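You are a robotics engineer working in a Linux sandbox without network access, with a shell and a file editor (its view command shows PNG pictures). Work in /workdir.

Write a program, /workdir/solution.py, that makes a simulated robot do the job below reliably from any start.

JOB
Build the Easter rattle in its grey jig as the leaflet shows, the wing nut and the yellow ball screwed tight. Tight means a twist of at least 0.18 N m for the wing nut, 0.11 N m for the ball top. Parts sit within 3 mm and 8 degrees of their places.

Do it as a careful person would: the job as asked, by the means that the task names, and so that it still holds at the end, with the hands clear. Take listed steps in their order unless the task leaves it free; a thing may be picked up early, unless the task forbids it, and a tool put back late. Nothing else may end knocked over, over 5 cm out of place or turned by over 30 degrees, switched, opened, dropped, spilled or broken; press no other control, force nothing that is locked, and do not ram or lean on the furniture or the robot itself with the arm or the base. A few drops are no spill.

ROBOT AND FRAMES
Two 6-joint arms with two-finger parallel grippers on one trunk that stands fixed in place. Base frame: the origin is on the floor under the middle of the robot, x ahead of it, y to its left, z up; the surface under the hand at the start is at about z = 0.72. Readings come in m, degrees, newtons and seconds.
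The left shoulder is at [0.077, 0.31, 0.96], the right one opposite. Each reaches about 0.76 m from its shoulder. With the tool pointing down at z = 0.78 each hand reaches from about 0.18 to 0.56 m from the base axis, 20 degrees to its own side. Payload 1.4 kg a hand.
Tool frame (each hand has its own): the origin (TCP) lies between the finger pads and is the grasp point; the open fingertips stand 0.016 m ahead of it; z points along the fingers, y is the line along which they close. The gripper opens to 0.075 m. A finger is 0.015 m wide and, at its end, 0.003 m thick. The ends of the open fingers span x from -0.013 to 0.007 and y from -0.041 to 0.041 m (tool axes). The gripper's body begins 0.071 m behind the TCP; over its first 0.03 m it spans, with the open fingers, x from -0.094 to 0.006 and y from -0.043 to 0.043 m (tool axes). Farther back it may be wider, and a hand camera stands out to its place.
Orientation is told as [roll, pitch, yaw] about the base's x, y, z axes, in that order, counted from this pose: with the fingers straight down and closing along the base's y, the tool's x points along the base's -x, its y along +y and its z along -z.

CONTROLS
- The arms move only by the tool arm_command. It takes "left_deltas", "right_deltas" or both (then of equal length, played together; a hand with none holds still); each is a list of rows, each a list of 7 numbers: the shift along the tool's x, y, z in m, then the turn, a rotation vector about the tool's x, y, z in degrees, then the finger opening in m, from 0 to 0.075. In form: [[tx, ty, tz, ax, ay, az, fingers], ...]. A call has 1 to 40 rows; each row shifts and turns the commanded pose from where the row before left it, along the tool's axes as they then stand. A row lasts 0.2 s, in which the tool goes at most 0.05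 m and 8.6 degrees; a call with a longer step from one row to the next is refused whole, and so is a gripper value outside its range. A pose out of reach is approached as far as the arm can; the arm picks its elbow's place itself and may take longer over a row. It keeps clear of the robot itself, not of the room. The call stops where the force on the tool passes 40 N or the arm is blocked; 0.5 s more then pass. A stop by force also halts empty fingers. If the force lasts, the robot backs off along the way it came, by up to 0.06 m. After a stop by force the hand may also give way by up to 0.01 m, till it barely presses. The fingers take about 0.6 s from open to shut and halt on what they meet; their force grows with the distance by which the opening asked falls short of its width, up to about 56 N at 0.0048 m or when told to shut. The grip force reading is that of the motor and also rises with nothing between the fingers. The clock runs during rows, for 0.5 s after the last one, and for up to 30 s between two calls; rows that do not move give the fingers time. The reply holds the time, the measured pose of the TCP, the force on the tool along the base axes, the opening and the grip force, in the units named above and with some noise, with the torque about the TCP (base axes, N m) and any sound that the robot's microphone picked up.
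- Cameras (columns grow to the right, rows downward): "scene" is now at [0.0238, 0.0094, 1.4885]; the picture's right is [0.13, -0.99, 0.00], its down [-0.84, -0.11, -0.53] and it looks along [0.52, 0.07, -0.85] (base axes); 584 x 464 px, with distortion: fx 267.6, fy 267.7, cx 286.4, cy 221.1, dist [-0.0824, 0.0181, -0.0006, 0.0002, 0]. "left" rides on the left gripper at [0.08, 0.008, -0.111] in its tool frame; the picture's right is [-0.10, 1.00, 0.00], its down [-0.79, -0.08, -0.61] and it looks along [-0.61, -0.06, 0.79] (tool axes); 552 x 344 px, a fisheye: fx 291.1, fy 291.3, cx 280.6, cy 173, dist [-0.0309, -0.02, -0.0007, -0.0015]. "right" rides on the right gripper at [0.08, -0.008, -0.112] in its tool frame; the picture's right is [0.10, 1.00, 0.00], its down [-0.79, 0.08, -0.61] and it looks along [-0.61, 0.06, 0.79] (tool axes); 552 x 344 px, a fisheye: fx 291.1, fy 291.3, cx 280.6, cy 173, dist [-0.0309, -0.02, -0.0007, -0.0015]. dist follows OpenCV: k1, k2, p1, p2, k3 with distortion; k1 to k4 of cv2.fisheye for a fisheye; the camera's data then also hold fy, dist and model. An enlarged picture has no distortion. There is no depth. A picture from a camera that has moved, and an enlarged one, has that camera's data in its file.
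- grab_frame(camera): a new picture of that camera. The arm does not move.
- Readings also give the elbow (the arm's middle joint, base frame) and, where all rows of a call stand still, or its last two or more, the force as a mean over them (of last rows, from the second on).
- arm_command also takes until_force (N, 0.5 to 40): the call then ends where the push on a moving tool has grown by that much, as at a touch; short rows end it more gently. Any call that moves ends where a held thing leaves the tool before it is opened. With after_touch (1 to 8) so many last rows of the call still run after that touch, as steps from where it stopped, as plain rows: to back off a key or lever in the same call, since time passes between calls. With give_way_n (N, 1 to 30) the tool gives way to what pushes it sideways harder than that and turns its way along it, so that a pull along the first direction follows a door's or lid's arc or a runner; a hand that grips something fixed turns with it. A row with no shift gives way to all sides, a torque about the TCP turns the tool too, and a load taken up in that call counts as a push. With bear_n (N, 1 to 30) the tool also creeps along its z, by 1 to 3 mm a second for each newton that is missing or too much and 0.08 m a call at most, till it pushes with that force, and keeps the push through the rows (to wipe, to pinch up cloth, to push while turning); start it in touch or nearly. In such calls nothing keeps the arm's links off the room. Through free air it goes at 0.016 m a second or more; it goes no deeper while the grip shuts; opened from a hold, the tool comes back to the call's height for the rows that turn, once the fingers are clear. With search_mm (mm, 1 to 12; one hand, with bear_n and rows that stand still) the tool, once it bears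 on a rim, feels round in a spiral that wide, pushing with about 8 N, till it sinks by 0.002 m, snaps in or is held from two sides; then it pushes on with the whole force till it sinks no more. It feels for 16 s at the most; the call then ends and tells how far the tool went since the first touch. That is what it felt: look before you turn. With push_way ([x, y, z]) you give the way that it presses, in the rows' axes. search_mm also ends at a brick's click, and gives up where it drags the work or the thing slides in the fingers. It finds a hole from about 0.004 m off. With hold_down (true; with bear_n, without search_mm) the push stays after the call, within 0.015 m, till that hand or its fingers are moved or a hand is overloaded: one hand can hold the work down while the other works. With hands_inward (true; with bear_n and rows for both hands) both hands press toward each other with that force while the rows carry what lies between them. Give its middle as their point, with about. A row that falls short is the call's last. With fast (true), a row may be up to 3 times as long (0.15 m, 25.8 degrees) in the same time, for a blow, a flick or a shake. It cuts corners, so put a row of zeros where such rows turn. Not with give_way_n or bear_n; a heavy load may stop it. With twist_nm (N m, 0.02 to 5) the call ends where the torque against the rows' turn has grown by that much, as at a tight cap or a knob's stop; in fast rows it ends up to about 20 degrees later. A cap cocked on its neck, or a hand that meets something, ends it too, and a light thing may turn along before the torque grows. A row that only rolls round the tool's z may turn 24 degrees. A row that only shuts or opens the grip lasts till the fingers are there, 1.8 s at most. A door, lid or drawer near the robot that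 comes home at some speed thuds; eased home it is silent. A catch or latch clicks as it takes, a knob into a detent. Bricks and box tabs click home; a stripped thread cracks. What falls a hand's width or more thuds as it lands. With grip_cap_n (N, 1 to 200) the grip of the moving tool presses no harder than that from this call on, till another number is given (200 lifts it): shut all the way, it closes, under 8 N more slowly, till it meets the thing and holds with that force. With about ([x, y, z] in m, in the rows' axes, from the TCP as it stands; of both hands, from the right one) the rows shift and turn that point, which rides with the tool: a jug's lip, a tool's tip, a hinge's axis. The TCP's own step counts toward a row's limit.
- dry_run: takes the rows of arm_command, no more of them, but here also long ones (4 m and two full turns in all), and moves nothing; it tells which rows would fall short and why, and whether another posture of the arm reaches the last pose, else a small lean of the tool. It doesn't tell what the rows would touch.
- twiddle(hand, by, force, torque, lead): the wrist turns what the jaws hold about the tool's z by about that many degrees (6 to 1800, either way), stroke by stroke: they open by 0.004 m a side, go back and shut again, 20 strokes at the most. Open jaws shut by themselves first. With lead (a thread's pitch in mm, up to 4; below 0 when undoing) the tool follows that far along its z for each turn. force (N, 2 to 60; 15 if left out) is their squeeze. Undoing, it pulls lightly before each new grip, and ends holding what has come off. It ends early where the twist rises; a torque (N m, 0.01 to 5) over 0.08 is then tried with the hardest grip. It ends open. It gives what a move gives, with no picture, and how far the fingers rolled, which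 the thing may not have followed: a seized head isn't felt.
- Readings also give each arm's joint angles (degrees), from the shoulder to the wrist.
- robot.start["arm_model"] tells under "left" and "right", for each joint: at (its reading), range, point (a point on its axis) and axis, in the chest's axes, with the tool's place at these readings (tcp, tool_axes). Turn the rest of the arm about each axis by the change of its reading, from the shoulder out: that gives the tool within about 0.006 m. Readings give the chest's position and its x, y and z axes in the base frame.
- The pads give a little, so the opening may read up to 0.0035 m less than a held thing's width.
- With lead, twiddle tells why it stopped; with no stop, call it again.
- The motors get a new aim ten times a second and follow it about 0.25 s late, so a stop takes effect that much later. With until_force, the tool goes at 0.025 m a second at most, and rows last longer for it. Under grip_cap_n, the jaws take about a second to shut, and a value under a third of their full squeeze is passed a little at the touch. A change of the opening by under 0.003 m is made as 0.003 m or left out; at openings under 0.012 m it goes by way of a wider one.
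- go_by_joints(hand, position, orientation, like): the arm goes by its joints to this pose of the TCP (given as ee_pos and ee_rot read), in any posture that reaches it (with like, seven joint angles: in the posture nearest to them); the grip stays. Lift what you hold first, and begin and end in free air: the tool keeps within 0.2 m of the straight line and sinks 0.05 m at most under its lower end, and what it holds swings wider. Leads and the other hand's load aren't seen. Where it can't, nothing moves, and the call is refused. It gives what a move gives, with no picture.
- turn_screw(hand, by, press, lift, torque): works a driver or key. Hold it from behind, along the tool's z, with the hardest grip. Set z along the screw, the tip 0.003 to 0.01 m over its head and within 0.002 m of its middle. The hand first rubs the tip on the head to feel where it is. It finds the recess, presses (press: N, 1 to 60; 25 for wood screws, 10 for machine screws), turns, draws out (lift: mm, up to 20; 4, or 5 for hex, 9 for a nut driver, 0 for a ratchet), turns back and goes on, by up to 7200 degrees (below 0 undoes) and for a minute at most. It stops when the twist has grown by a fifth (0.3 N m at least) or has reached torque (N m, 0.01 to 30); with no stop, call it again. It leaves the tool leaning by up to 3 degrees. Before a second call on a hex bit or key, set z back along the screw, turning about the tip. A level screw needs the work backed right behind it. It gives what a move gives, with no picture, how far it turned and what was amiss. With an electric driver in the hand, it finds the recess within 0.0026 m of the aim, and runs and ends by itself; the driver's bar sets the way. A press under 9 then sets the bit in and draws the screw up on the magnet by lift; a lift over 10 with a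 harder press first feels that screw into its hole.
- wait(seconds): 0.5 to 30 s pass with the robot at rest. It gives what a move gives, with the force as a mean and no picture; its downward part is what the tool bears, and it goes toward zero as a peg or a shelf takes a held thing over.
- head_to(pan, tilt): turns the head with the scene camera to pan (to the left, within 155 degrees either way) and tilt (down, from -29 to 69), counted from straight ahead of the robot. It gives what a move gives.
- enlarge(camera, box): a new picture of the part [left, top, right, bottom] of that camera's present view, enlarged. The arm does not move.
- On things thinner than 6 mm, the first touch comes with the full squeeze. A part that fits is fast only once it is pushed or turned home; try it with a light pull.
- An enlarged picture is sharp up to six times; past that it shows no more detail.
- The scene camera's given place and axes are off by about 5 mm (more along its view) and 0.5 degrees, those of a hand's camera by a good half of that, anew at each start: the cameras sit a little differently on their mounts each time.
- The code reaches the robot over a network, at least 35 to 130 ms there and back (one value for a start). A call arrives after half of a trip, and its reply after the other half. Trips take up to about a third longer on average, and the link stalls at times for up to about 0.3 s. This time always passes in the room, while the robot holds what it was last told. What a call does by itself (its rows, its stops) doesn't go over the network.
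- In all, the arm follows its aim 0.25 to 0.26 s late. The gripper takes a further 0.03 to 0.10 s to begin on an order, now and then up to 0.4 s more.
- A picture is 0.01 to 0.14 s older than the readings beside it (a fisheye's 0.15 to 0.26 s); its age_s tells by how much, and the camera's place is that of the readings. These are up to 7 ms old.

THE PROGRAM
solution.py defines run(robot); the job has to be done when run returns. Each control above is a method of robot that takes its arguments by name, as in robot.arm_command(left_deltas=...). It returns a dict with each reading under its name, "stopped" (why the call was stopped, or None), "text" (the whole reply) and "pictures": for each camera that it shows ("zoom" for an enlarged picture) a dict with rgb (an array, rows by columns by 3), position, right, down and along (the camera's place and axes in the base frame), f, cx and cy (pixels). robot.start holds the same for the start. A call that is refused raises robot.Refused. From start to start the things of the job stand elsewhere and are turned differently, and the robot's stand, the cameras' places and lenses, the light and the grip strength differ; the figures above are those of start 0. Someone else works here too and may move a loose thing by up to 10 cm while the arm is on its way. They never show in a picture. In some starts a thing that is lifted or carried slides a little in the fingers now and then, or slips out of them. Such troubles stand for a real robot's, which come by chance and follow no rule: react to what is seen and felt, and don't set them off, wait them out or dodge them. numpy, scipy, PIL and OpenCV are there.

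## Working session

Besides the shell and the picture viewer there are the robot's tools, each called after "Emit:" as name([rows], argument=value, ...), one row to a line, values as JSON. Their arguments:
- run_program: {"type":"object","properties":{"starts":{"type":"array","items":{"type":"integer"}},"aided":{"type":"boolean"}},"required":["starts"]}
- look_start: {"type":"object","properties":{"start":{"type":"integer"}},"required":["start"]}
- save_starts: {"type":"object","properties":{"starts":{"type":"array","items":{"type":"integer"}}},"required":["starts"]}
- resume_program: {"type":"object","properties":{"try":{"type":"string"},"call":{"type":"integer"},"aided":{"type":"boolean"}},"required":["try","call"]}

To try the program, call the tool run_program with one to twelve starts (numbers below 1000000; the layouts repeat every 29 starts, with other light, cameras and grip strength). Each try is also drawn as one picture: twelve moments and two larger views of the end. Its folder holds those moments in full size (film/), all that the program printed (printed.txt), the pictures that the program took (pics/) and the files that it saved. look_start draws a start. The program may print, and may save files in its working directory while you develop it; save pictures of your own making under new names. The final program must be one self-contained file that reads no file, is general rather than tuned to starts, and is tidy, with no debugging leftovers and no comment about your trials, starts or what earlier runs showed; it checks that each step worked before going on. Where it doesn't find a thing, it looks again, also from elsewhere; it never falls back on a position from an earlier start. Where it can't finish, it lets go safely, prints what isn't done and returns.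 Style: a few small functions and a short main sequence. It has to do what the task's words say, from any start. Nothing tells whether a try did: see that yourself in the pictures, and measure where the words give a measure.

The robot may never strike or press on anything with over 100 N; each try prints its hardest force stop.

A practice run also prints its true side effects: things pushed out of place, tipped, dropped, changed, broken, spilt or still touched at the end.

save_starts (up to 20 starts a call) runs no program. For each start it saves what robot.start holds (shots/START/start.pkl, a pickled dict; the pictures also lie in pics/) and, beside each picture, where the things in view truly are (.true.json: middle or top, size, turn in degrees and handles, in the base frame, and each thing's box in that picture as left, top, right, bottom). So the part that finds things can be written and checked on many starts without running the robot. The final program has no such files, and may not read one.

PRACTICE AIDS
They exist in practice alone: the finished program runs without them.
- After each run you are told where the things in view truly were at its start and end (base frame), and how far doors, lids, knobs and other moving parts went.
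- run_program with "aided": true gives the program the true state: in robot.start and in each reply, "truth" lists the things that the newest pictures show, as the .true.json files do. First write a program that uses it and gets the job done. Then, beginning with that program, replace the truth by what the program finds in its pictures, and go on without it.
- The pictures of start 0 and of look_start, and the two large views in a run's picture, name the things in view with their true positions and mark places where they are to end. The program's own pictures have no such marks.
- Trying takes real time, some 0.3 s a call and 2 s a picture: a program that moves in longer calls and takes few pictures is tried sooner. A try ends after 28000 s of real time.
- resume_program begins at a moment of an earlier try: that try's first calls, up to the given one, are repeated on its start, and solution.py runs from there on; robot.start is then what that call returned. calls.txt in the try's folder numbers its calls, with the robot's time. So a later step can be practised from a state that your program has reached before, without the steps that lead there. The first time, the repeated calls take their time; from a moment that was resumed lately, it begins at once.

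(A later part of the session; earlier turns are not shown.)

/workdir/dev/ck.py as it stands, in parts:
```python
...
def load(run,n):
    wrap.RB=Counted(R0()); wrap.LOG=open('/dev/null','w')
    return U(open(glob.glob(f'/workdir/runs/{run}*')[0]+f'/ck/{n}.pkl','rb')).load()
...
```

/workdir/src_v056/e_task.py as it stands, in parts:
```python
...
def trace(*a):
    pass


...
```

View /tmp/m.png

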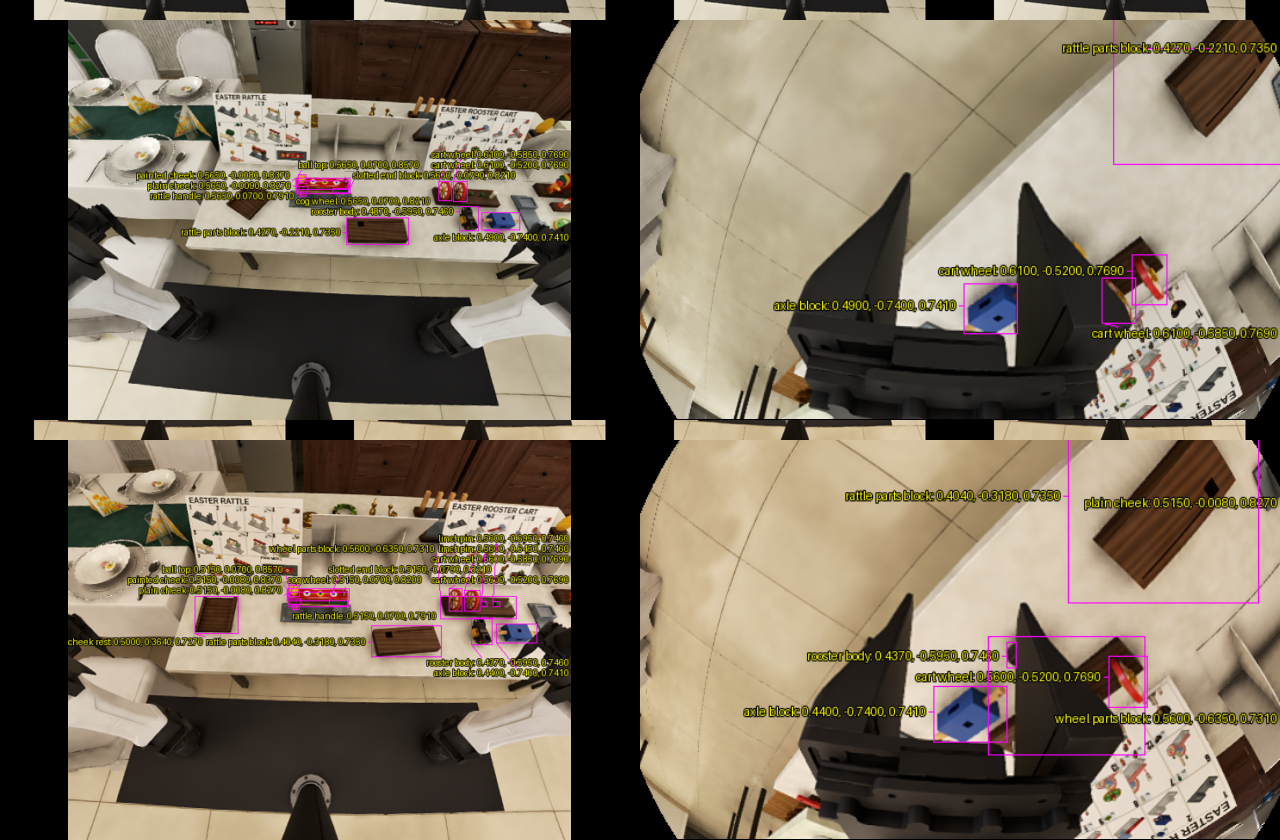

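```bash
cd /workdir; L=runs/056_start1622/log.txt; python - <<'E'
import pickle,numpy as np,glob
for f in sorted(glob.glob('runs/0[45]*/data.pkl')):
    D=pickle.load(open(f,'rb'))
    lag=np.array([np.linalg.norm((d[2]-d[3])[:3,3]) for d in D])*1000
    ang=np.degrees(np.arccos(np.clip([(np.trace(d[2][:3,:3].T@d[3][:3,:3])-1)/2 for d in D],-1,1)))
    if len(D) and (lag.max()>13 or ang.max()>9): print(f[5:-9],'n>13:',(lag>13).sum(),'max',lag.max().round(),'ang',ang.max().round(1),[(D[k][0],round(lag[k])) for k in np.flatnonzero(lag>13)[:6]])
E
n=$(grep -n "== screw ball" $L | head -1 | cut -d: -f1); m=$(sed -n "$n,\$p" $L | grep -n "w0.0" | head -1 | cut -d: -f1); sed -n "$((n+m-45)),$((n+m))p" $L | cut -c1-200
```

```text
044_start17 n>13: 2 max 15.0 ang 2.5 [(543, 14), (544, 15)]
044_start48 n>13: 2 max 15.0 ang 2.4 [(768, 15), (769, 14)]
044_start49 n>13: 3 max 14.0 ang 2.2 [(778, 14), (779, 14), (825, 13)]
044_start51 n>13: 5 max 18.0 ang 2.8 [(58, 17), (59, 15), (468, 13), (710, 17), (711, 18)]
044_start52 n>13: 1 max 16.0 ang 2.7 [(654, 16)]
044_start54 n>13: 3 max 16.0 ang 2.0 [(110, 15), (618, 16), (619, 16)]
044_start55 n>13: 3 max 15.0 ang 2.4 [(510, 14), (511, 14), (690, 15)]
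056_start1622 n>13: 1371 max 47.0 ang 11.5 [(59, 16), (60, 16), (62, 16), (226, 14), (227, 14), (812, 13)]
056_start1665 n>13: 1 max 14.0 ang 2.4 [(608, 14)]
056_start1718 n>13: 35 max 52.0 ang 3.3 [(492, 21), (493, 22), (494, 21), (495, 21), (496, 20), (497, 39)]
056_start1759 n>13: 1 max 13.0 ang 2.6 [(28, 13)]
[1650 2017s]    l 1 at [557.2  76.2 861.8] lead [-0.8  1.1 -2.7 -0.1  0.2 -0.2] F [ 9.6 -3.4  1.1] M [-5.  9.  3.] w28.8 g51   
[1651 2018s]    l 1 at [557.3  76.8 860.9] lead [-0.6  0.7 -1.8 -0.1  0.3 -0.6] F [-3.2  0.7  0.4] M [-5.  2.  3.] w28.8 g52   
[1652 2019s]    l 1 at [558.   76.5 860.8] lead [-0.9  0.9 -1.8 -0.2  0.2 -0.4] F [2.4 0.1 1.3] M [-8.  0.  3.] w28.8 g52   
[1653 2020s]    l 1 at [557.5  76.8 862.8] lead [-0.3  0.6 -3.7 -0.2  0.3 -0.4] F [-3.7  0.8  1.3] M [-2.  1.  6.] w28.8 g52   
[1654 2021s]    l 0 at [558.5  76.3 859.4] lead [-1.3  1.1 -0.4 -0.5  0.5 -0.1] F [ 0.4 -0.4  0.5] M [-2.  4.  1.] w50.0 g0   
[1655 2025s]    l 13 at [554.4  74.4 861.7] lead [-2.3 -0.   1.8 -0.3  0.4  0.4] F [-3.   1.8  0.2] M [ 4.  6. -1.] w50.0 g0   
[1656 2025s]   look f1086 cog 0.74 0.4/0.5; painted 0.92 0.5/0.4; ball 0.87 1.3/2.7
[1657 2025s]   lookH f1443 jig 0.75 0.1/0.0; painted 0.87 0.3/0.1
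[1657 2025s] inspect ball 0.9 0.9 [-0.1  0.8 -0.8 -0.8  0.1 -0. ] 
[1657 2025s] CHECKPOINT 1657 stroke
[1658 2027s]    l 1 at [554.5  73.9 861.6] lead [-2.2 -0.5  1.9 -0.3  0.4  0.4] F [-2.1  0.4  0.8] M [ 1.  0. -7.] w50.0 g0   
[1659 2028s]    l 1 at [553.1  73.3 860.8] lead [-2.3 -0.1  4.  -0.3  0.3  0.4] F [1.2 0.3 1. ] M [-4.  0. -2.] w50.0 g0   
[1660 2029s]    l 1 at [551.6  73.2 860.8] lead [-1.5 -0.1  5.8 -0.2  0.1  0.1] F [-0.8  0.8 -0.5] M [-6. -5. -4.] w50.0 g0   
[1661 2030s]    l 1 at [550.9  73.6 861.4] lead [-0.3 -0.3  7.1 -0.3 -0.2  0.2] F [-0.8  0.8 -1.4] M [-3.  2.  0.] w50.0 g0   
[1662 2031s]    l 1 at [551.3  73.5 863. ] lead [ 0.3 -0.3  6.9 -0.3 -0.2  0.1] F [-0.8  0.2 -0.5] M [-3.  0. -4.] w50.0 g0   
[1663 2032s]    l 0 at [551.4  73.6 863.1] lead [ 0.2 -0.4  6.8 -0.4 -0.1  0. ] F [ 1.5 -0.1 -0.5] M [-3.  1. -4.] w28.8 g52   
[1664 2033s]    l 1 at [552.3  74.  862.4] lead [-0.8 -0.2 -2.8 -0.5  0.3 -0.2] F [ 0.  -0.3  2.5] M [-6.  9.  4.] w28.8 g52   
[1665 2034s]    l 1 at [552.2  74.7 862.5] lead [-0.7 -0.4 -2.9 -0.7  0.4 -0.7] F [-1.2  0.5  1.9] M [-5.  6.  6.] w28.8 g52   
[1666 2035s]    l 1 at [552.5  75.2 862.4] lead [-1.  -0.3 -2.8 -0.5  0.5 -0.4] F [ 0.9 -0.1  2. ] M [-9.  8.  8.] w28.8 g52   
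[1667 2036s]    l 1 at [552.3  74.3 862.9] lead [-0.7  1.3 -3.3 -0.4  0.4 -0.5] F [ 6.3 -1.4  2.3] M [-1. 14.  2.] w28.8 g52   
[1668 2037s]    l 1 at [552.9  75.9 862.6] lead [-1.3  0.2 -3.  -0.3  0.4 -0.4] F [-0.4 -1.4  2.8] M [-9.  8.  9.] w28.8 g52   
[1669 2038s]    l 1 at [552.8  76.6 862.6] lead [-0.9  0.1 -2.9 -0.2  0.6 -0.4] F [ 0.9 -0.4  2.6] M [-8.  6.  7.] w28.8 g52   
[1670 2039s]    l 1 at [553.4  77.8 862. ] lead [-1.1 -0.6 -2.4 -0.1  0.3 -0.3] F [-9.6  4.3  0.9] M [-18. -10.  12.] w28.8 g52   
[1671 2040s]    l 1 at [553.1  77.3 862.4] lead [-0.7  0.3 -2.7 -0.2  0.6 -0.5] F [-1.8  1.1  1. ] M [-13.   1.   7.] w28.8 g52   
[1672 2041s]    l 1 at [553.5  78.5 862. ] lead [-0.6 -0.4 -2.4  0.   0.4 -0.6] F [-3.5  0.8  1.5] M [-9. -1.  2.] w28.8 g52   
[1673 2042s]    l 1 at [553.7  78.1 862. ] lead [-0.4  0.4 -2.3 -0.   0.4 -0.7] F [-4.2  0.5  1. ] M [-14.   0.   6.] w28.8 g51   
[1674 2043s]    l 1 at [554.2  78.9 861.8] lead [-0.4 -0.1 -2.1 -0.1  0.3 -0.7] F [-3.2  1.   0.6] M [-8. -2.  6.] w28.8 g52   
[1675 2044s]    l 1 at [554.6  79.  861.6] lead [-0.4  0.1 -1.9 -0.   0.3 -0.4] F [-3.7  1.2 -0.1] M [-7.  4.  3.] w28.8 g52   
[1676 2045s]    l 1 at [555.1  79.1 861.5] lead [-0.3  0.3 -1.9 -0.1  0.2 -0.4] F [-2.4  0.4  0.5] M [-5.  0.  4.] w28.8 g52   
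[1677 2046s]    l 1 at [555.5  79.1 861.6] lead [-0.1  0.5 -1.9 -0.3  0.2 -0.5] F [-3.   1.7  0.2] M [-8.  1.  1.] w28.8 g52   
[1678 2047s]    l 1 at [557.   79.7 861.4] lead [-1.   0.1 -1.7 -0.2  0.  -0.5] F [-0.9 -0.5  1.4] M [-3.  2.  5.] w28.8 g52   
[1679 2048s]    l 1 at [557.5  79.6 861.1] lead [-1.   0.3 -1.4 -0.2  0.2 -0.6] F [ 1.  -0.2  2.3] M [-2.  4.  4.] w28.8 g52   
[1680 2049s]    l 1 at [556.9  79.6 863.2] lead [ 0.   0.3 -3.5 -0.3  0.3 -0.2] F [-6.3  1.9  0.5] M [-3.  2.  3.] w28.8 g52   
[1681 2051s]    l 0 at [556.6  79.1 863.6] lead [ 0.3  0.8 -3.9 -0.3  0.3 -0.3] F [ 0.1 -0.5 -0.5] M [0. 3. 2.] w50.0 g0   
[1682 2055s]    l 13 at [525.5  72.9 848.9] lead [27.   1.1 13.6 -1.6 -5.8  2.6] F [-4.7  0.7  0.2] M [ -4.  -1. -14.] w49.7 g0   
[1683 2055s]   look f1254 cog 0.81 5.5/1.0; painted 0.70 0.5/1.5; ball 0.86 1.5/2.4
[1684 2055s]   lookH f1443 jig 0.74 0.1/0.0; painted 0.76 1.9/0.1
[1684 2055s] inspect ball 0.2 0.8 [-0.5  0.6  0.1 -0.9 -1.2 -0. ] 
[1684 2055s] CHECKPOINT 1684 stroke
[1685 2057s]    l 2 at [522.   72.  847.5] lead [31.   1.6 14.5 -2.4 -6.5  2.8] F [-9.4  1.8 -0.4] M [ -3. -14. -13.] w49.7 g0   
[1686 2058s]    l 1 at [523.   75.2 849.1] lead [37.1 -0.4 19.7 -2.6 -8.4  2.9] F [-8.2  1.5 -0.5] M [  3.   0. -11.] w49.7 g0   
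[1687 2059s]    l 1 at [523.1  75.  849.2] lead [37.  -1.3 19.5 -2.7 -8.6  3. ] F [-8.8  0.7  0.1] M [ -1.   3. -15.] w49.7 g0   
[1688 2060s]    l 1 at [522.9  73.7 849.3] lead [37.2 -0.9 19.4 -2.7 -8.6  3. ] F [-6.9  2.2 -0.2] M [  0.   6. -12.] w49.7 g0   
[1689 2061s]    l 1 at [523.   73.7 849.3] lead [37.1 -0.9 19.4 -2.7 -8.6  3. ] F [-7.4  2.  -0.2] M [ -1.  -1. -16.] w49.7 g0   
[1690 2062s]    l 0 at [525.6  72.9 848.8] lead [34.5 -0.1 20.  -2.2 -7.9  2.4] F [-4.9  0.7  0.2] M [ 4.  8. -5.] w0.0 g38   
[1691 2063s]    l 0 at [522.9  73.9 849.7] lead [37.3 -1.1 19.  -2.6 -8.7  2.6] F [-5.6 -0.2  1.7] M [ -2.   6. -16.] w50.0 g0   
```

```bash
cd /workdir; python - <<'E'
import cv2,numpy as np,glob,json
out=[]
for s,X in ((1622,[.565,-.094,.85]),(1759,[.515,-.094,.85])):
    fs=sorted(glob.glob(f'runs/056_start{s}/pics/*_zoom.png'),key=lambda f:int(f.split('/')[-1].split('_')[0]))[-8:]
    best=None
    for f in fs:
        p=json.load(open(f[:-3]+'json')); im=cv2.imread(f); d=np.array(X)-p['position']; z=d@p['along']
        u,v=p['cx']+p['f']*(d@p['right'])/z,p['cy']+p['f']*(d@p['down'])/z
        m=min(u,v,im.shape[1]-u,im.shape[0]-v)
        if not best or m>best[0]: best=(m,im,u,v,f)
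    m,im,u,v,f=best; print(f,m); out.append(cv2.resize(cv2.getRectSubPix(im,(200,140),(u-30,v+10)),None,fx=2.5,fy=2.5,interpolation=cv2.INTER_CUBIC))
cv2.imwrite('/tmp/m.png',np.hstack(out))
E
```

```text
runs/056_start1622/pics/3611_zoom.png 175.4282726983331
runs/056_start1759/pics/1635_zoom.png 206.43583067564612
```

View /tmp/m.png

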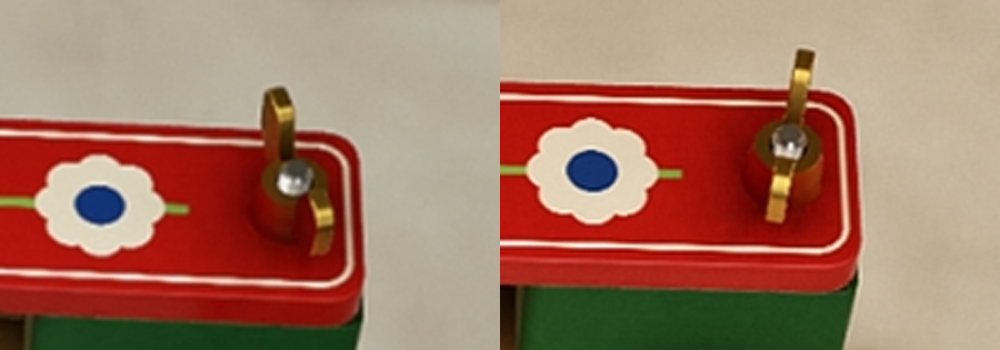

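```bash
cd /workdir; grep -rhs "joints allow" runs/*/printed.txt runs/*/log.txt | cut -c1-400 | sort | uniq -c | sort -rn | head -5; L=runs/056_start1622/log.txt; sed -n '2671,2715p' $L | grep -E " l [0-9]+ at" | cut -c1-150; echo; sed -n '3432,3470p' $L | grep -E " l [0-9]+ at" | cut -c1-150; echo;  sed -n '4187,4236p' $L | grep -E " l [0-9]+ at|piece" | cut -c1-150
```

```text
      2 [336 320s] NEWKEY {"left joints allow a turn about the tool's z of": [110.0, -130.0]}
      2 [26 59s] NEWKEY {"left joints allow a turn about the tool's z of": [120.0, -110.0]}
      2 [25 58s] NEWKEY {"left joints allow a turn about the tool's z of": [120.0, -110.0]}
      2 [19 53s] NEWKEY {"left joints allow a turn about the tool's z of": [120.0, -110.0]}
      2 [17 43s] NEWKEY {"left joints allow a turn about the tool's z of": [120.0, -120.0]}
[2207 2687s]    l 1 at [203.6 508.3 967.1] lead [-1.3  0.3  1.3 -0.4  0.2 -0.1] F [-4.1 -4.  -2.6] M [ 0. -6. -6.] w50.4 g0   
[2208 2694s]    l 20 at [553.7  75.1 905.8] lead [-1.4  1.8  1.1 -0.3  0.3  0.1] F [-0.2 -0.3  0. ] M [ 2.  2. -6.] w50.4 g0   
[2209 2695s]    l 1 at [553.7  75.2 905.8] lead [-1.4  1.7  1.1 -0.3  0.3  0.1] F [-0.5  0.4  0.6] M [2. 2. 2.] w50.4 g0   
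[2211 2697s]    l 2 at [553.5  75.8 883.1] lead [-1.5  0.7  0.  -0.3  0.6  0.1] F [-0.3  0.7  1.1] M [4. 2. 1.] w50.4 g0   
[2214 2699s]    l 1 at [554.2  76.8 863.8] lead [-2.2  0.1 -0.8 -0.3  0.6  0.2] F [-1.8  1.  -0.2] M [-3.  2. -4.] w50.4 g0   
[2217 2701s]    l 1 at [554.4  77.  862.8] lead [-2.7 -0.2  0.  -0.2  0.5  0.2] F [ 0.1 -0.5  1.2] M [-2.  1. -1.] w50.4 g0   
[2218 2702s]    l 1 at [552.6  76.1 860.3] lead [-2.8  0.5  2.6 -0.3  0.4  0.2] F [ 2.  -0.4  0.3] M [ 0.  6. -4.] w50.4 g0   
[2219 2703s]    l 1 at [552.1  76.2 860.4] lead [-3.1  0.9  4.3 -0.3  0.4  0.2] F [ 2.3 -0.9  0.7] M [1. 1. 2.] w50.4 g0   
[2220 2704s]    l 1 at [551.1  76.9 860.8] lead [-2.4  0.5  5.7 -0.4  0.2  0.2] F [1.8 0.3 0.2] M [-1.  1. -2.] w50.4 g0   
[2221 2705s]    l 1 at [550.8  76.9 862.7] lead [-1.6  0.4  5.2 -0.4  0.1  0.2] F [-1.3 -0.1 -1.5] M [-3. -2. -6.] w50.4 g0   
[2222 2706s]    l 0 at [550.5  77.1 863.7] lead [-1.3  0.2  4.3 -0.5  0.2  0.2] F [ 2.4 -1.7  0.3] M [-1.  9.  0.] w28.1 g52   
[2223 2707s]    l 1 at [553.2  76.4 863.4] lead [-2.8  0.8 -3.3 -0.8  0.9 -0.2] F [ 2.  -0.6  2.8] M [1. 7. 3.] w28.1 g52   
[2224 2708s]    l 1 at [553.2  78.1 863.5] lead [-2.8 -0.1 -3.4 -0.7  1.  -0.2] F [ 1.8 -0.2  3.3] M [7. 5. 2.] w28.1 g52   
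[2225 2709s]    l 1 at [553.3  78.2 863.7] lead [-2.9  0.4 -3.6 -0.7  1.  -0.2] F [ 1.3 -1.3  1.7] M [1. 8. 5.] w28.1 g52   
[2226 2710s]    l 1 at [553.1  78.4 863.6] lead [-2.4  0.7 -3.4 -0.6  1.  -0.4] F [ 0.7 -0.5  2.4] M [4. 3. 4.] w28.1 g52   
[2227 2711s]    l 1 at [553.7  79.6 862.9] lead [-2.9  0.2 -2.7 -0.4  0.8 -0.3] F [-10.1   4.1   1.4] M [ -1. -13.   8.] w28.1 g52   
[2228 2712s]    l 1 at [553.7  79.8 863.9] lead [-2.5  0.5 -3.8 -0.4  0.9 -0.3] F [ 7.5 -4.   2.7] M [ 8.  8. 11.] w28.1 g52   
[2229 2713s]    l 1 at [553.5  79.7 863.5] lead [-2.1  1.2 -3.3 -0.4  1.  -0.3] F [ 2.3 -1.4  3.1] M [1. 1. 5.] w28.1 g52   
[2230 2714s]    l 1 at [553.4  79.8 863.2] lead [-1.7  1.6 -3.  -0.4  1.1 -0.4] F [-2.4  1.2  1.6] M [-3. -6.  7.] w28.1 g52   
[2231 2715s]    l 1 at [554.2  80.5 863. ] lead [-2.   1.3 -2.8 -0.3  0.9 -0.4] F [-3.3 -0.3  0.1] M [-6. -7.  3.] w28.1 g52   
[2232 2716s]    l 1 at [554.4  80.8 862.9] lead [-1.9  1.5 -2.7 -0.2  1.1 -0.3] F [-3.3  0.3  0. ] M [ -2. -11.   5.] w28.1 g52   
[2233 2717s]    l 1 at [555.5  81.3 862.4] lead [-2.3  1.3 -2.2 -0.2  0.9 -0.5] F [-2.5  0.9  0.9] M [-1. -8.  6.] w28.1 g52   
[2234 2718s]    l 1 at [555.4  80.6 861.9] lead [-1.8  2.3 -1.7 -0.1  1.1 -0.2] F [-11.3   3.5  -0.8] M [ -6. -11.   4.] w28.1 g52   
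[2235 2719s]    l 1 at [556.6  81.6 862.2] lead [-2.4  1.6 -1.9 -0.   1.1 -0.2] F [-2.1  0.9  0.3] M [-2. -6.  2.] w28.1 g52   
[2236 2720s]    l 1 at [557.8  81.6 861.9] lead [-2.8  1.7 -1.7 -0.2  0.9 -0.1] F [-2.8  0.3  0.3] M [-2. -5.  4.] w28.1 g51   
[2237 2721s]    l 1 at [557.9  81.5 861.5] lead [-2.5  2.1 -1.2  0.1  1.  -0.1] F [-5.   2.   0.6] M [-7. -2.  4.] w28.1 g52   
[2238 2722s]    l 1 at [559.2  81.6 861.4] lead [-3.   2.  -1.2  0.   1.1 -0. ] F [-0.6 -0.5  0. ] M [ 1. -1.  3.] w28.1 g52   
[2239 2723s]    l 1 at [559.7  81.2 863.9] lead [-3.1  2.4 -3.7  0.1  0.9 -0.1] F [-0.9 -0.8  1.2] M [ 3. -8.  0.] w28.1 g52   
[2240 2724s]    l 0 at [556.9  81.9 858.2] lead [-0.6  1.8  1.9 -0.1  0.3 -0.2] F [-2.7  0.6  0.2] M [-4.  0.  1.] w50.0 g0   
[2241 2728s]    l 13 at [524.8  75.1 848.7] lead [27.4  1.5 12.7 -1.9 -6.1  2.5] F [-6.5  0.8  0.7] M [ -6.  -1. -15.] w49.3 g0   
[2242 2728s]    l 0 at [524.8  75.1 848.7] lead [27.4  1.5 12.7 -1.9 -6.1  2.5] F [-7.1  1.7  0.2] M [ -2.   4. -15.] w49.3 g0   
[2245 2731s]    l 2 at [522.   74.4 847.4] lead [30.9  2.1 14.2 -2.1 -6.7  2.6] F [-15.3   6.7   0.1] M [ -8.  -8. -20.] w49.3 g0   

[2849 3463s]    l 1 at [198.3 509.3 967.8] lead [ 0.1 -0.7  1.4 -0.5  0.3 -0.1] F [-0.2  2.4  0.3] M [1. 3. 0.] w50.0 g0   
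[2850 3470s]    l 21 at [555.   75.5 905.9] lead [-0.   0.8  1.  -0.2  0.1  0.3] F [-2.1  2.1 -0.1] M [ 1.  0. -5.] w50.0 g0   
[2851 3470s]    l 1 at [555.   75.5 905.9] lead [-0.   0.8  1.  -0.2  0.1  0.3] F [-2.8  0.8 -0.6] M [-4.  1. -2.] w50.0 g0   
[2853 3472s]    l 2 at [556.1  75.7 883.5] lead [-1.5  0.1 -1.1 -0.2  0.6  0.1] F [-1.4 -0.1  0.4] M [-2.  3. -1.] w50.0 g0   
[2856 3474s]    l 2 at [555.5  77.  862.3] lead [-1.1 -1.1 -0.  -0.1  0.4  0.3] F [-0.1 -0.5  0.4] M [-1.  5.  0.] w50.0 g0   
[2859 3476s]    l 1 at [555.3  76.7 859.9] lead [-1.8 -1.2  2.3 -0.1  0.3  0.3] F [ 0.9 -0.1 -0.4] M [-5.  6. -5.] w49.7 g0   
[2860 3478s]    l 1 at [554.2  75.4 860.6] lead [-1.9 -0.7  3.3 -0.2  0.4  0.2] F [ 3.4 -1.  -0.5] M [1. 0. 0.] w50.0 g0   
[2861 3479s]    l 0 at [554.2  75.4 860.3] lead [-1.9 -0.7  3.6 -0.2  0.3  0.2] F [ 0.4  0.5 -0.2] M [ 1. -1. -6.] w28.4 g52   
[2862 3480s]    l 1 at [555.9  77.  859.7] lead [-1.7 -1.5 -3.  -0.6  0.5 -0.3] F [-9.   4.8  0.6] M [ 0. -6.  7.] w28.4 g51   
[2863 3481s]    l 1 at [556.   76.8 860. ] lead [-1.8 -0.9 -3.3 -0.7  0.6 -0.3] F [-0.8  0.8  2.7] M [-2.  7.  5.] w28.4 g52   
[2864 3482s]    l 1 at [556.1  76.9 860.3] lead [-1.9 -0.5 -3.6 -0.7  0.5 -0.5] F [-0.7 -0.6  1.7] M [-6.  9.  4.] w28.4 g52   
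[2865 3483s]    l 1 at [556.4  77.5 860. ] lead [-2.3 -0.7 -3.2 -0.5  0.7 -0.3] F [ 1.1 -1.9  3.5] M [ 2. 10.  3.] w28.4 g52   
[2866 3484s]    l 1 at [556.5  77.6 859.9] lead [-2.2 -0.2 -3.1 -0.5  0.7 -0.6] F [ 1.  -0.2  2.7] M [1. 9. 5.] w28.4 g52   
[2867 3485s]    l 1 at [556.7  77.4 859.9] lead [-2.2  0.3 -3.2 -0.5  0.5 -0.5] F [-2.1  1.3  1.2] M [-12.  -1.  10.] w28.4 g52   
[2868 3486s]    l 1 at [557.2  78.5 860.1] lead [-2.5 -0.3 -3.4 -0.4  0.5 -0.3] F [ 1.7 -1.8  1.5] M [-2. -1.  4.] w28.4 g52   
[2869 3487s]    l 1 at [557.3  78.4 859.8] lead [-2.5  0.2 -3.1 -0.3  0.5 -0.4] F [-2.2  1.9  0.8] M [-6. -7.  5.] w28.4 g52   
[2870 3488s]    l 1 at [557.5  78.4 859.8] lead [-2.4  0.5 -3.  -0.2  0.6 -0.6] F [0.2 0.  2.3] M [-6.  3.  4.] w28.4 g51   
[2871 3489s]    l 1 at [557.4  78.5 859.6] lead [-2.1  0.8 -2.8 -0.2  0.7 -0.7] F [-3.   0.8  0.4] M [-5. -6.  2.] w28.4 g52   
[2872 3490s]    l 1 at [557.5  78.6 859.8] lead [-1.9  1.  -2.9 -0.   0.6 -0.5] F [0.6 0.  1.4] M [-4. -3. -3.] w28.4 g52   
[2873 3491s]    l 1 at [558.5  79.8 859.4] lead [-2.4  0.  -2.6 -0.   0.6 -0.5] F [ 4.2 -2.2  1.3] M [-3. -6.  7.] w28.4 g51   
[2874 3492s]    l 1 at [558.2  79.2 859.2] lead [-1.9  0.9 -2.5 -0.1  0.7 -0.3] F [ 0.3 -0.5  1.4] M [ 0. -4.  5.] w28.4 g51   
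[2875 3493s]    l 1 at [559.1  79.3 858.9] lead [-2.3  1.  -2.1 -0.2  0.6 -0.3] F [-2.2  1.2 -0.4] M [-5. -5.  4.] w28.4 g52   
[2876 3494s]    l 1 at [559.5  79.4 858.7] lead [-2.2  1.  -1.8 -0.2  0.8 -0.4] F [-2.1  0.   0.7] M [ 0. -1.  5.] w28.4 g52   
[2877 3495s]    l 1 at [560.4  78.8 859.2] lead [-2.7  1.7 -2.3 -0.2  0.9 -0.2] F [12.4 -3.8  3. ] M [5. 7. 2.] w28.4 g52   
[2878 3496s]    l 1 at [559.7  79.4 861.1] lead [-1.9  1.2 -4.1 -0.   1.  -0.1] F [-8.3  2.3  0.9] M [-3. -4.  4.] w28.4 g52   
[2879 3498s]    l 0 at [559.4  79.1 861.5] lead [-1.6  1.5 -4.5 -0.   1.  -0. ] F [-5.6  2.  -1.2] M [-1. -2.  0.] w50.4 g0   
[2880 3502s]    l 13 at [525.5  78.7 848.4] lead [28.8 -3.3 12.3 -2.6 -6.5  2.4] F [-7.1  0.6  1.8] M [ -6.   2. -14.] w51.1 g0   
[2881 3503s]    l 0 at [525.5  78.7 848.4] lead [28.8 -3.3 12.3 -2.6 -6.5  2.4] F [-7.7  2.   1.4] M [ -7.  -2. -12.] w51.1 g0   

[3485 4229s]    l 1 at [200.6 507.3 967.5] lead [-1.   0.6  1.4 -0.5 -0.  -0.1] F [2.  3.2 1.2] M [-2.  0. -1.] w50.4 g0   
[3486 4236s]    l 21 at [551.2  77.2 906.1] lead [ 1.  -0.2  0.7 -0.2  0.1  0. ] F [-2.9  1.7 -0.2] M [-2.  2. -5.] w50.4 g0   
[3487 4237s]    l 1 at [551.2  77.2 906.1] lead [ 1.  -0.2  0.7 -0.2  0.1  0. ] F [-1.9  1.3 -0.4] M [ 3.  2. -5.] w50.4 g0   
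[3489 4239s]    l 2 at [554.2  76.5 882.6] lead [-1.3 -0.5  1.1 -0.3  0.4 -0.3] F [ 7.5 -4.6  0.9] M [4. 9. 2.] w50.4 g0   
[3490 4239s]    l 0 at [554.2  76.8 882.2] lead [-1.3 -0.8  1.5 -0.4  0.4 -0.2] F [ 0.4 -0.7 -0.2] M [-2.  6.  3.] w50.4 g0   
[3493 4241s]    l 1 at [554.6  76.8 864.2] lead [-1.5 -0.4 -1.7  0.1  0.5 -0.2] F [-0.3  0.4  1.3] M [2. 0. 0.] w50.4 g0   
[3496 4243s]    l 1 at [555.3  76.5 863.5] lead [-1.7 -0.5 -1.4 -0.1  0.6 -0.1] F [-0.6 -0.4  1.1] M [-1. -1. -2.] w50.4 g0   
[3497 4244s]    l 1 at [553.9  76.  861.5] lead [-1.6 -0.2 -0.2 -0.1  0.5 -0.1] F [1.1 0.6 0.2] M [-2.  2. -6.] w50.4 g0   
[3498 4245s]    l 0 at [554.   76.1 861.5] lead [-1.7 -0.3 -0.2 -0.4  0.7 -0.1] F [ 0.7 -1.3  1.8] M [-4.  6.  0.] w28.8 g53   
[3499 4246s]    l 1 at [554.   76.7 861.1] lead [-0.1 -0.4 -3.3 -0.5  0.2 -0.4] F [1.3 0.1 2.9] M [-6.  8.  6.] w28.8 g52   
[3500 4247s]    l 1 at [553.7  76.7 861.7] lead [ 0.2  0.1 -3.8 -0.5  0.5 -0.8] F [ 5.8 -3.6  3.3] M [-5. 14. 10.] w28.8 g52   
[3501 4248s]    l 1 at [553.9  77.4 861.3] lead [ 0.  -0.3 -3.5 -0.5  0.2 -1.1] F [-1.9  0.   2.8] M [-8.  0. 14.] w28.8 g52   
[3501 4248s]   piece 14 13 8.0 
[3502 4249s]    l 1 at [554.5  78.  861.8] lead [-0.6 -0.7 -3.9 -0.4  0.4 -1.3] F [ 6.  -4.5  2.4] M [-2.  8. 25.] w28.8 g52   
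[3503 4250s]    l 0 at [554.3  77.7 861.2] lead [-0.4 -0.4 -3.4 -0.5  0.3 -1.3] F [ 1.2 -1.2  3.6] M [-9.  2. 20.] w28.8 g52   
[3504 4251s]    l 0 at [554.3  77.7 861.2] lead [-0.4 -0.4 -3.4 -0.5  0.3 -1.3] F [-0.5 -1.9  3. ] M [-10.   1.  19.] w28.8 g52   
[3505 4252s]    l 0 at [554.2  77.7 861.2] lead [-0.3 -0.4 -3.4 -0.5  0.3 -1.3] F [-0.1  0.   3.1] M [-7.  2. 18.] w28.8 g52   
[3506 4252s]    l 0 at [554.2  77.7 861.2] lead [-0.3 -0.4 -3.4 -0.5  0.3 -1.3] F [ 1.3 -0.4  2.8] M [-11.  -2.  21.] w28.8 g52   
[3506 4252s]   piece 17 16 13.5 
[3507 4254s]    l 1 at [554.2  77.6 861.2] lead [-0.2 -0.1 -3.4 -0.4  0.2 -1.2] F [ 1.5 -0.2  3. ] M [-8. -1. 18.] w28.8 g52   
[3507 4254s]   piece 18 17 12.0 
[3508 4255s]    l 1 at [553.9  78.  861.2] lead [ 0.1 -0.4 -3.4 -0.4  0.3 -1.3] F [ 0.2 -1.   3.3] M [-8. -6. 23.] w28.8 g52   
[3509 4255s]    l 0 at [553.9  78.  861.2] lead [ 0.1 -0.4 -3.4 -0.4  0.3 -1.3] F [ 0.2 -0.9  2.8] M [-10.  -6.  21.] w28.8 g52   
[3510 4256s]    l 0 at [553.9  78.  861.2] lead [ 0.1 -0.4 -3.4 -0.4  0.3 -1.3] F [ 0.4 -0.8  2.9] M [-8. -1. 25.] w28.8 g52   
[3511 4257s]    l 0 at [553.9  78.  861.2] lead [ 0.1 -0.4 -3.4 -0.4  0.3 -1.3] F [ 0.1 -0.6  3.4] M [-9. -4. 23.] w28.8 g52   
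[3512 4258s]    l 0 at [553.9  78.  861.2] lead [ 0.1 -0.4 -3.4 -0.4  0.3 -1.3] F [ 0.6 -0.8  3.2] M [-10.  -4.  18.] w28.8 g52   
[3512 4258s]   piece 20 19 15.8 
[3513 4259s]    l 1 at [553.6  78.2 861.2] lead [ 0.3 -0.4 -3.3 -0.3  0.5 -1.4] F [ 0.8 -1.2  2.9] M [-9. -4. 20.] w28.8 g52   
[3513 4259s]   piece 22 20 14.0 
[3514 4260s]    l 1 at [553.9  79.2 861.3] lead [-0.1 -1.3 -3.4 -0.2  0.4 -1.3] F [-0.4 -0.8  3.3] M [-4. -5. 21.] w28.8 g52   
[3514 4260s]   piece 23 22 15.0 
[3515 4261s]    l 1 at [554.   79.3 861.2] lead [ 0.  -1.3 -3.4 -0.3  0.3 -1.3] F [-3.4  1.4  2.3] M [-11.  -8.  31.] w28.8 g52   
[3516 4262s]    l 0 at [554.   79.3 861.3] lead [ 0.  -1.3 -3.5 -0.3  0.3 -1.3] F [-3.   0.8  3.3] M [-15. -10.  23.] w28.8 g52   
[3517 4262s]    l 0 at [554.   79.3 861.3] lead [ 0.  -1.3 -3.5 -0.3  0.3 -1.3] F [-2.1  0.3  2. ] M [-14.  -6.  28.] w28.8 g52   
[3518 4263s]    l 0 at [554.   79.3 861.3] lead [ 0.  -1.3 -3.5 -0.3  0.3 -1.3] F [-2.3  0.2  3. ] M [-14.  -7.  25.] w28.8 g52   
[3519 4264s]    l 0 at [554.   79.3 861.3] lead [ 0.  -1.3 -3.5 -0.3  0.3 -1.3] F [-1.9 -0.1  2.6] M [-10.  -6.  26.] w28.8 g52   
[3519 4264s]   piece 25 23 19.5 
[3520 4265s]    l 0 at [555.1  78.4 861. ] lead [-1.1 -0.4 -3.1 -0.2  0.6 -0.4] F [-1.7  0.5  0.7] M [3. 4. 5.] w49.7 g0   
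[3521 4267s]    l 2 at [554.3  78.7 881.9] lead [ 0.6 -0.2  8.9 -0.5 -0.3 -0.1] F [-2.2  1.3 -1.7] M [-5. -4.  2.] w49.7 g0   
```

```bash
cd /workdir; L=runs/056_start1718/log.txt; n=$(grep -n "^\[484 " $L | head -1 | cut -d: -f1); sed -n "$n,$((n+75))p" $L | grep -vE "look|CHECK" | cut -c1-150 | head -48; grep -rhs NEWKEY runs/056*/log.txt | cut -c1-300 | head -5
```

```text
[484 429s]    l 2 at [510.4 114.6 903.7] lead [ 1.1  0.1  2.4 -0.1 -0.3  0.2] F [-1.2 -0.3 -1.1] M [-2. -2.  6.] w56.9 g0   
[485 435s]    l 27 at [339.9 206.6 905.8] lead [-0.1  1.3 -0.7  0.2  0.6 -0.4] F [ 0.6  1.  -0.6] M [-3.  1.  3.] w56.9 g0   
[486 437s]    l 5 at [340.4 208.  819.8] lead [-0.7 -0.1 -3.2  0.1  0.3 -0.2] F [-0.1 -0.2  1.2] M [0. 4. 1.] w56.9 g0   
[487 437s]   round fingers 0.88 0.1/0.1; nut 0.82 0.9/0.6
[488 438s]    l 3 at [341.3 208.4 774.1] lead [-1.4 -0.3 -1.5 -0.1  0.2 -0.1] F [ 1.1 -1.1 -0.2] M [ 3.  3. -2.] w45.0 g0   
[490 440s] NEWKEY {'the left forearm leant on something, up to 4 N': ''}
[490 440s]    l 2 at [341.4 207.6 758.5] lead [-1.4  0.5 -6.2  0.2  0.4 -0. ] F [-1.8  0.4  2.2] M [4. 5. 4.] w45.0 g0 the left forearm leant on somet
[492 442s] NEWKEY {'the left forearm leant on something, up to 14 N': ''}
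[492 442s]    l 2 at [340.8 207.  759. ] lead [ -0.7   1.1 -20.7  -0.    0.3   0.3] F [-6.   2.8  7.5] M [14. 25.  1.] w45.0 g0 the left forearm leant
[493 443s] NEWKEY {'the left forearm leant on something, up to 14 N': ''}
[493 443s]    l 1 at [341.  207.1 758.8] lead [ -1.3   1.8 -21.4  -0.    0.3   0.4] F [-6.1  2.   7.5] M [15. 26.  6.] w45.0 g0 the left forearm leant
[494 444s] NEWKEY {'the left forearm leant on something, up to 15 N': ''}
[494 444s]    l 1 at [341.1 207.  758.6] lead [ -2.    2.5 -21.2   0.1   0.3   0.4] F [-3.4  0.8  6.8] M [14. 30.  5.] w45.0 g0 the left forearm leant
[495 445s] NEWKEY {'the left forearm leant on something, up to 14 N': ''}
[495 445s]    l 1 at [341.6 206.9 757.4] lead [ -3.1   3.4 -20.1   0.2   0.6   0.4] F [-3.7  1.1  7. ] M [16. 28. -3.] w45.0 g0 the left forearm leant
[496 446s] NEWKEY {'the left forearm leant on something, up to 15 N': ''}
[496 446s]    l 1 at [341.9 206.5 756.2] lead [ -4.5   4.6 -18.9   0.4   0.9   0.4] F [-2.2  0.   6.8] M [11. 25. -2.] w45.0 g0 the left forearm leant
[497 447s] NEWKEY {'the left forearm leant on something, up to 27 N': ''}
[497 447s]    l 1 at [343.4 206.2 753.7] lead [ -6.1   5.  -38.    0.5   1.2   0.5] F [-12.8   5.3  15.2] M [25. 49.  8.] w45.0 g0 the left forearm le
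[498 448s] NEWKEY {'the left forearm leant on something, up to 27 N': ''}
[498 448s]    l 0 at [343.1 205.8 753.8] lead [ -5.8   5.3 -38.1   0.6   1.1   0.4] F [-9.8  4.1 14.4] M [26. 47.  0.] w0.0 g38 the left forearm leant
[499 449s] NEWKEY {'the left forearm leant on something, up to 26 N': ''}
[499 449s]    l 1 at [340.5 207.3 760.6] lead [ 2.6 -1.5 -7.7 -0.5 -0.9  0. ] F [-1.   0.1  1.2] M [ 9. 14. -2.] w0.0 g38 the left forearm leant on so
[500 450s] NEWKEY {'the left forearm leant on something, up to 6 N': ''}
[500 450s]    l 0 at [340.4 207.3 760.5] lead [ 2.7 -1.4 -7.6 -0.7 -0.8  0. ] F [-0.7  1.   2.4] M [ 5. 17.  0.] w44.7 g0 the left forearm leant on so
[500 450s] == scout nut 
[501 453s] NEWKEY {'the left forearm leant on something, up to 6 N': ''}
[501 453s]    l 8 at [341.4 208.  903.4] lead [-1.1 -0.7  3.2 -0.2 -0.2  0.1] F [ 5.4 -2.4 -1. ] M [-1.  6.  3.] w44.7 g0 the left forearm leant on so
[502 458s]    l 21 at [189.  513.4 971.1] lead [-0.1  0.6 -1.  -0.  -0.1  0.1] F [-0.7 -0.4 -0.5] M [-1.  2. -2.] w44.7 g0   
[503 459s]    l 1 at [189.  513.4 971.1] lead [-0.1  0.6 -1.  -0.  -0.1  0.1] F [-0.3  0.6 -0.7] M [ 0.  6. -2.] w44.7 g0   
[504 460s]    r 1 at [ 218.  -494.6  971. ] lead [ 0.  -0.4 -0.1 -0.1 -0.1  0. ] F [-0.6 -1.5  0.2] M [-1. -4.  1.] w15.0 g0   
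[505 467s]    r 22 at [309.2  78.5 927.1] lead [-0.5  1.8 -3.1  0.   0.4 -0.1] F [-0.3 -0.2  0.2] M [-2. -6.  0.] w15.0 g0   
[506 468s]    r 4 at [309.4  79.6 857.6] lead [-0.7  0.7 -4.3 -0.2  0.5 -0. ] F [ 0.3 -0.3  0.7] M [-3. -4. -2.] w15.0 g0   
[507 469s]    r 0 at [309.1  79.6 856.5] lead [-0.4  0.7 -3.2 -0.1  0.2  0.1] F [-1.7 -0.3 -0.2] M [ 0. -3. -1.] w74.9 g0   
[508 469s]   round fingers 0.88 1.0/0.0; rest 0.78 4.5/0.6; jig 0.62 1.9/0.5
[508 469s] search nut 29.2 [-0.  1. -0.]
[508 469s] == plan nut True
[508 469s] == pick left nut 23
[509 475s]    r 4 at [306.3  76.  920. ] lead [ 1.1  2.4  4.   0.3 -0.3  0. ] F [ 0.   0.5 -0.8] M [1. 0. 1.] w74.9 g0   
[510 482s]    r 23 at [ 218.5 -495.7  970.9] lead [-1.3  1.2 -0.9 -0.2  0.1  0.1] F [ 2.2 -1.1  1.3] M [ 0. -2. -7.] w74.9 g0   
[511 482s]    r 1 at [ 218.6 -495.7  970.9] lead [-1.4  1.2 -0.9 -0.2  0.1  0.1] F [ 0.7 -1.1 -0.3] M [1. 1. 0.] w74.9 g0   
[512 484s]    l 1 at [189.  513.  971.2] lead [ 0.1  0.3 -0.1 -0.  -0.1 -0. ] F [-0.9  0.9 -0.7] M [ 0. -4. -1.] w56.7 g0   
[513 488s]    l 21 at [339.2 210.4 897.5] lead [ 0.5  0.4 -0.1  0.1  0.2  0.1] F [-1.2  0.3 -0.1] M [-3. -1. -2.] w56.7 g0   
[514 490s]    l 4 at [340.8 209.4 819.9] lead [-1.2  1.4 -2.2  0.2  0.3  0.2] F [ 1.  -0.4  1.3] M [3. 1. 1.] w56.7 g0   
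[515 490s]   round fingers 0.87 0.1/0.1; nut 0.86 3.9/1.6
[516 492s]    l 3 at [340.8 208.8 773.1] lead [-1.9  0.6 -1.7 -0.2  0.2 -0.1] F [ 0.3 -0.5  0.7] M [3. 1. 2.] w44.7 g0   
[518 493s] NEWKEY {'the left forearm leant on something, up to 7 N': ''}
[518 493s]    l 2 at [341.1 208.2 761.9] lead [ -2.4   0.5 -10.   -0.2   0.9  -0.1] F [-2.7  1.4  4.1] M [10. 10.  0.] w44.7 g0 the left forearm leant
[220 238s] NEWKEY {'right hand out of reach, approached as far as the arm can': 'row 3 (row 3: the arm would meet the other arm; short by 0.017 m and 0.0 degrees)'}
[490 440s] NEWKEY {'the left forearm leant on something, up to 4 N': ''}
[492 442s] NEWKEY {'the left forearm leant on something, up to 14 N': ''}
[493 443s] NEWKEY {'the left forearm leant on something, up to 14 N': ''}
[494 444s] NEWKEY {'the left forearm leant on something, up to 15 N': ''}
```

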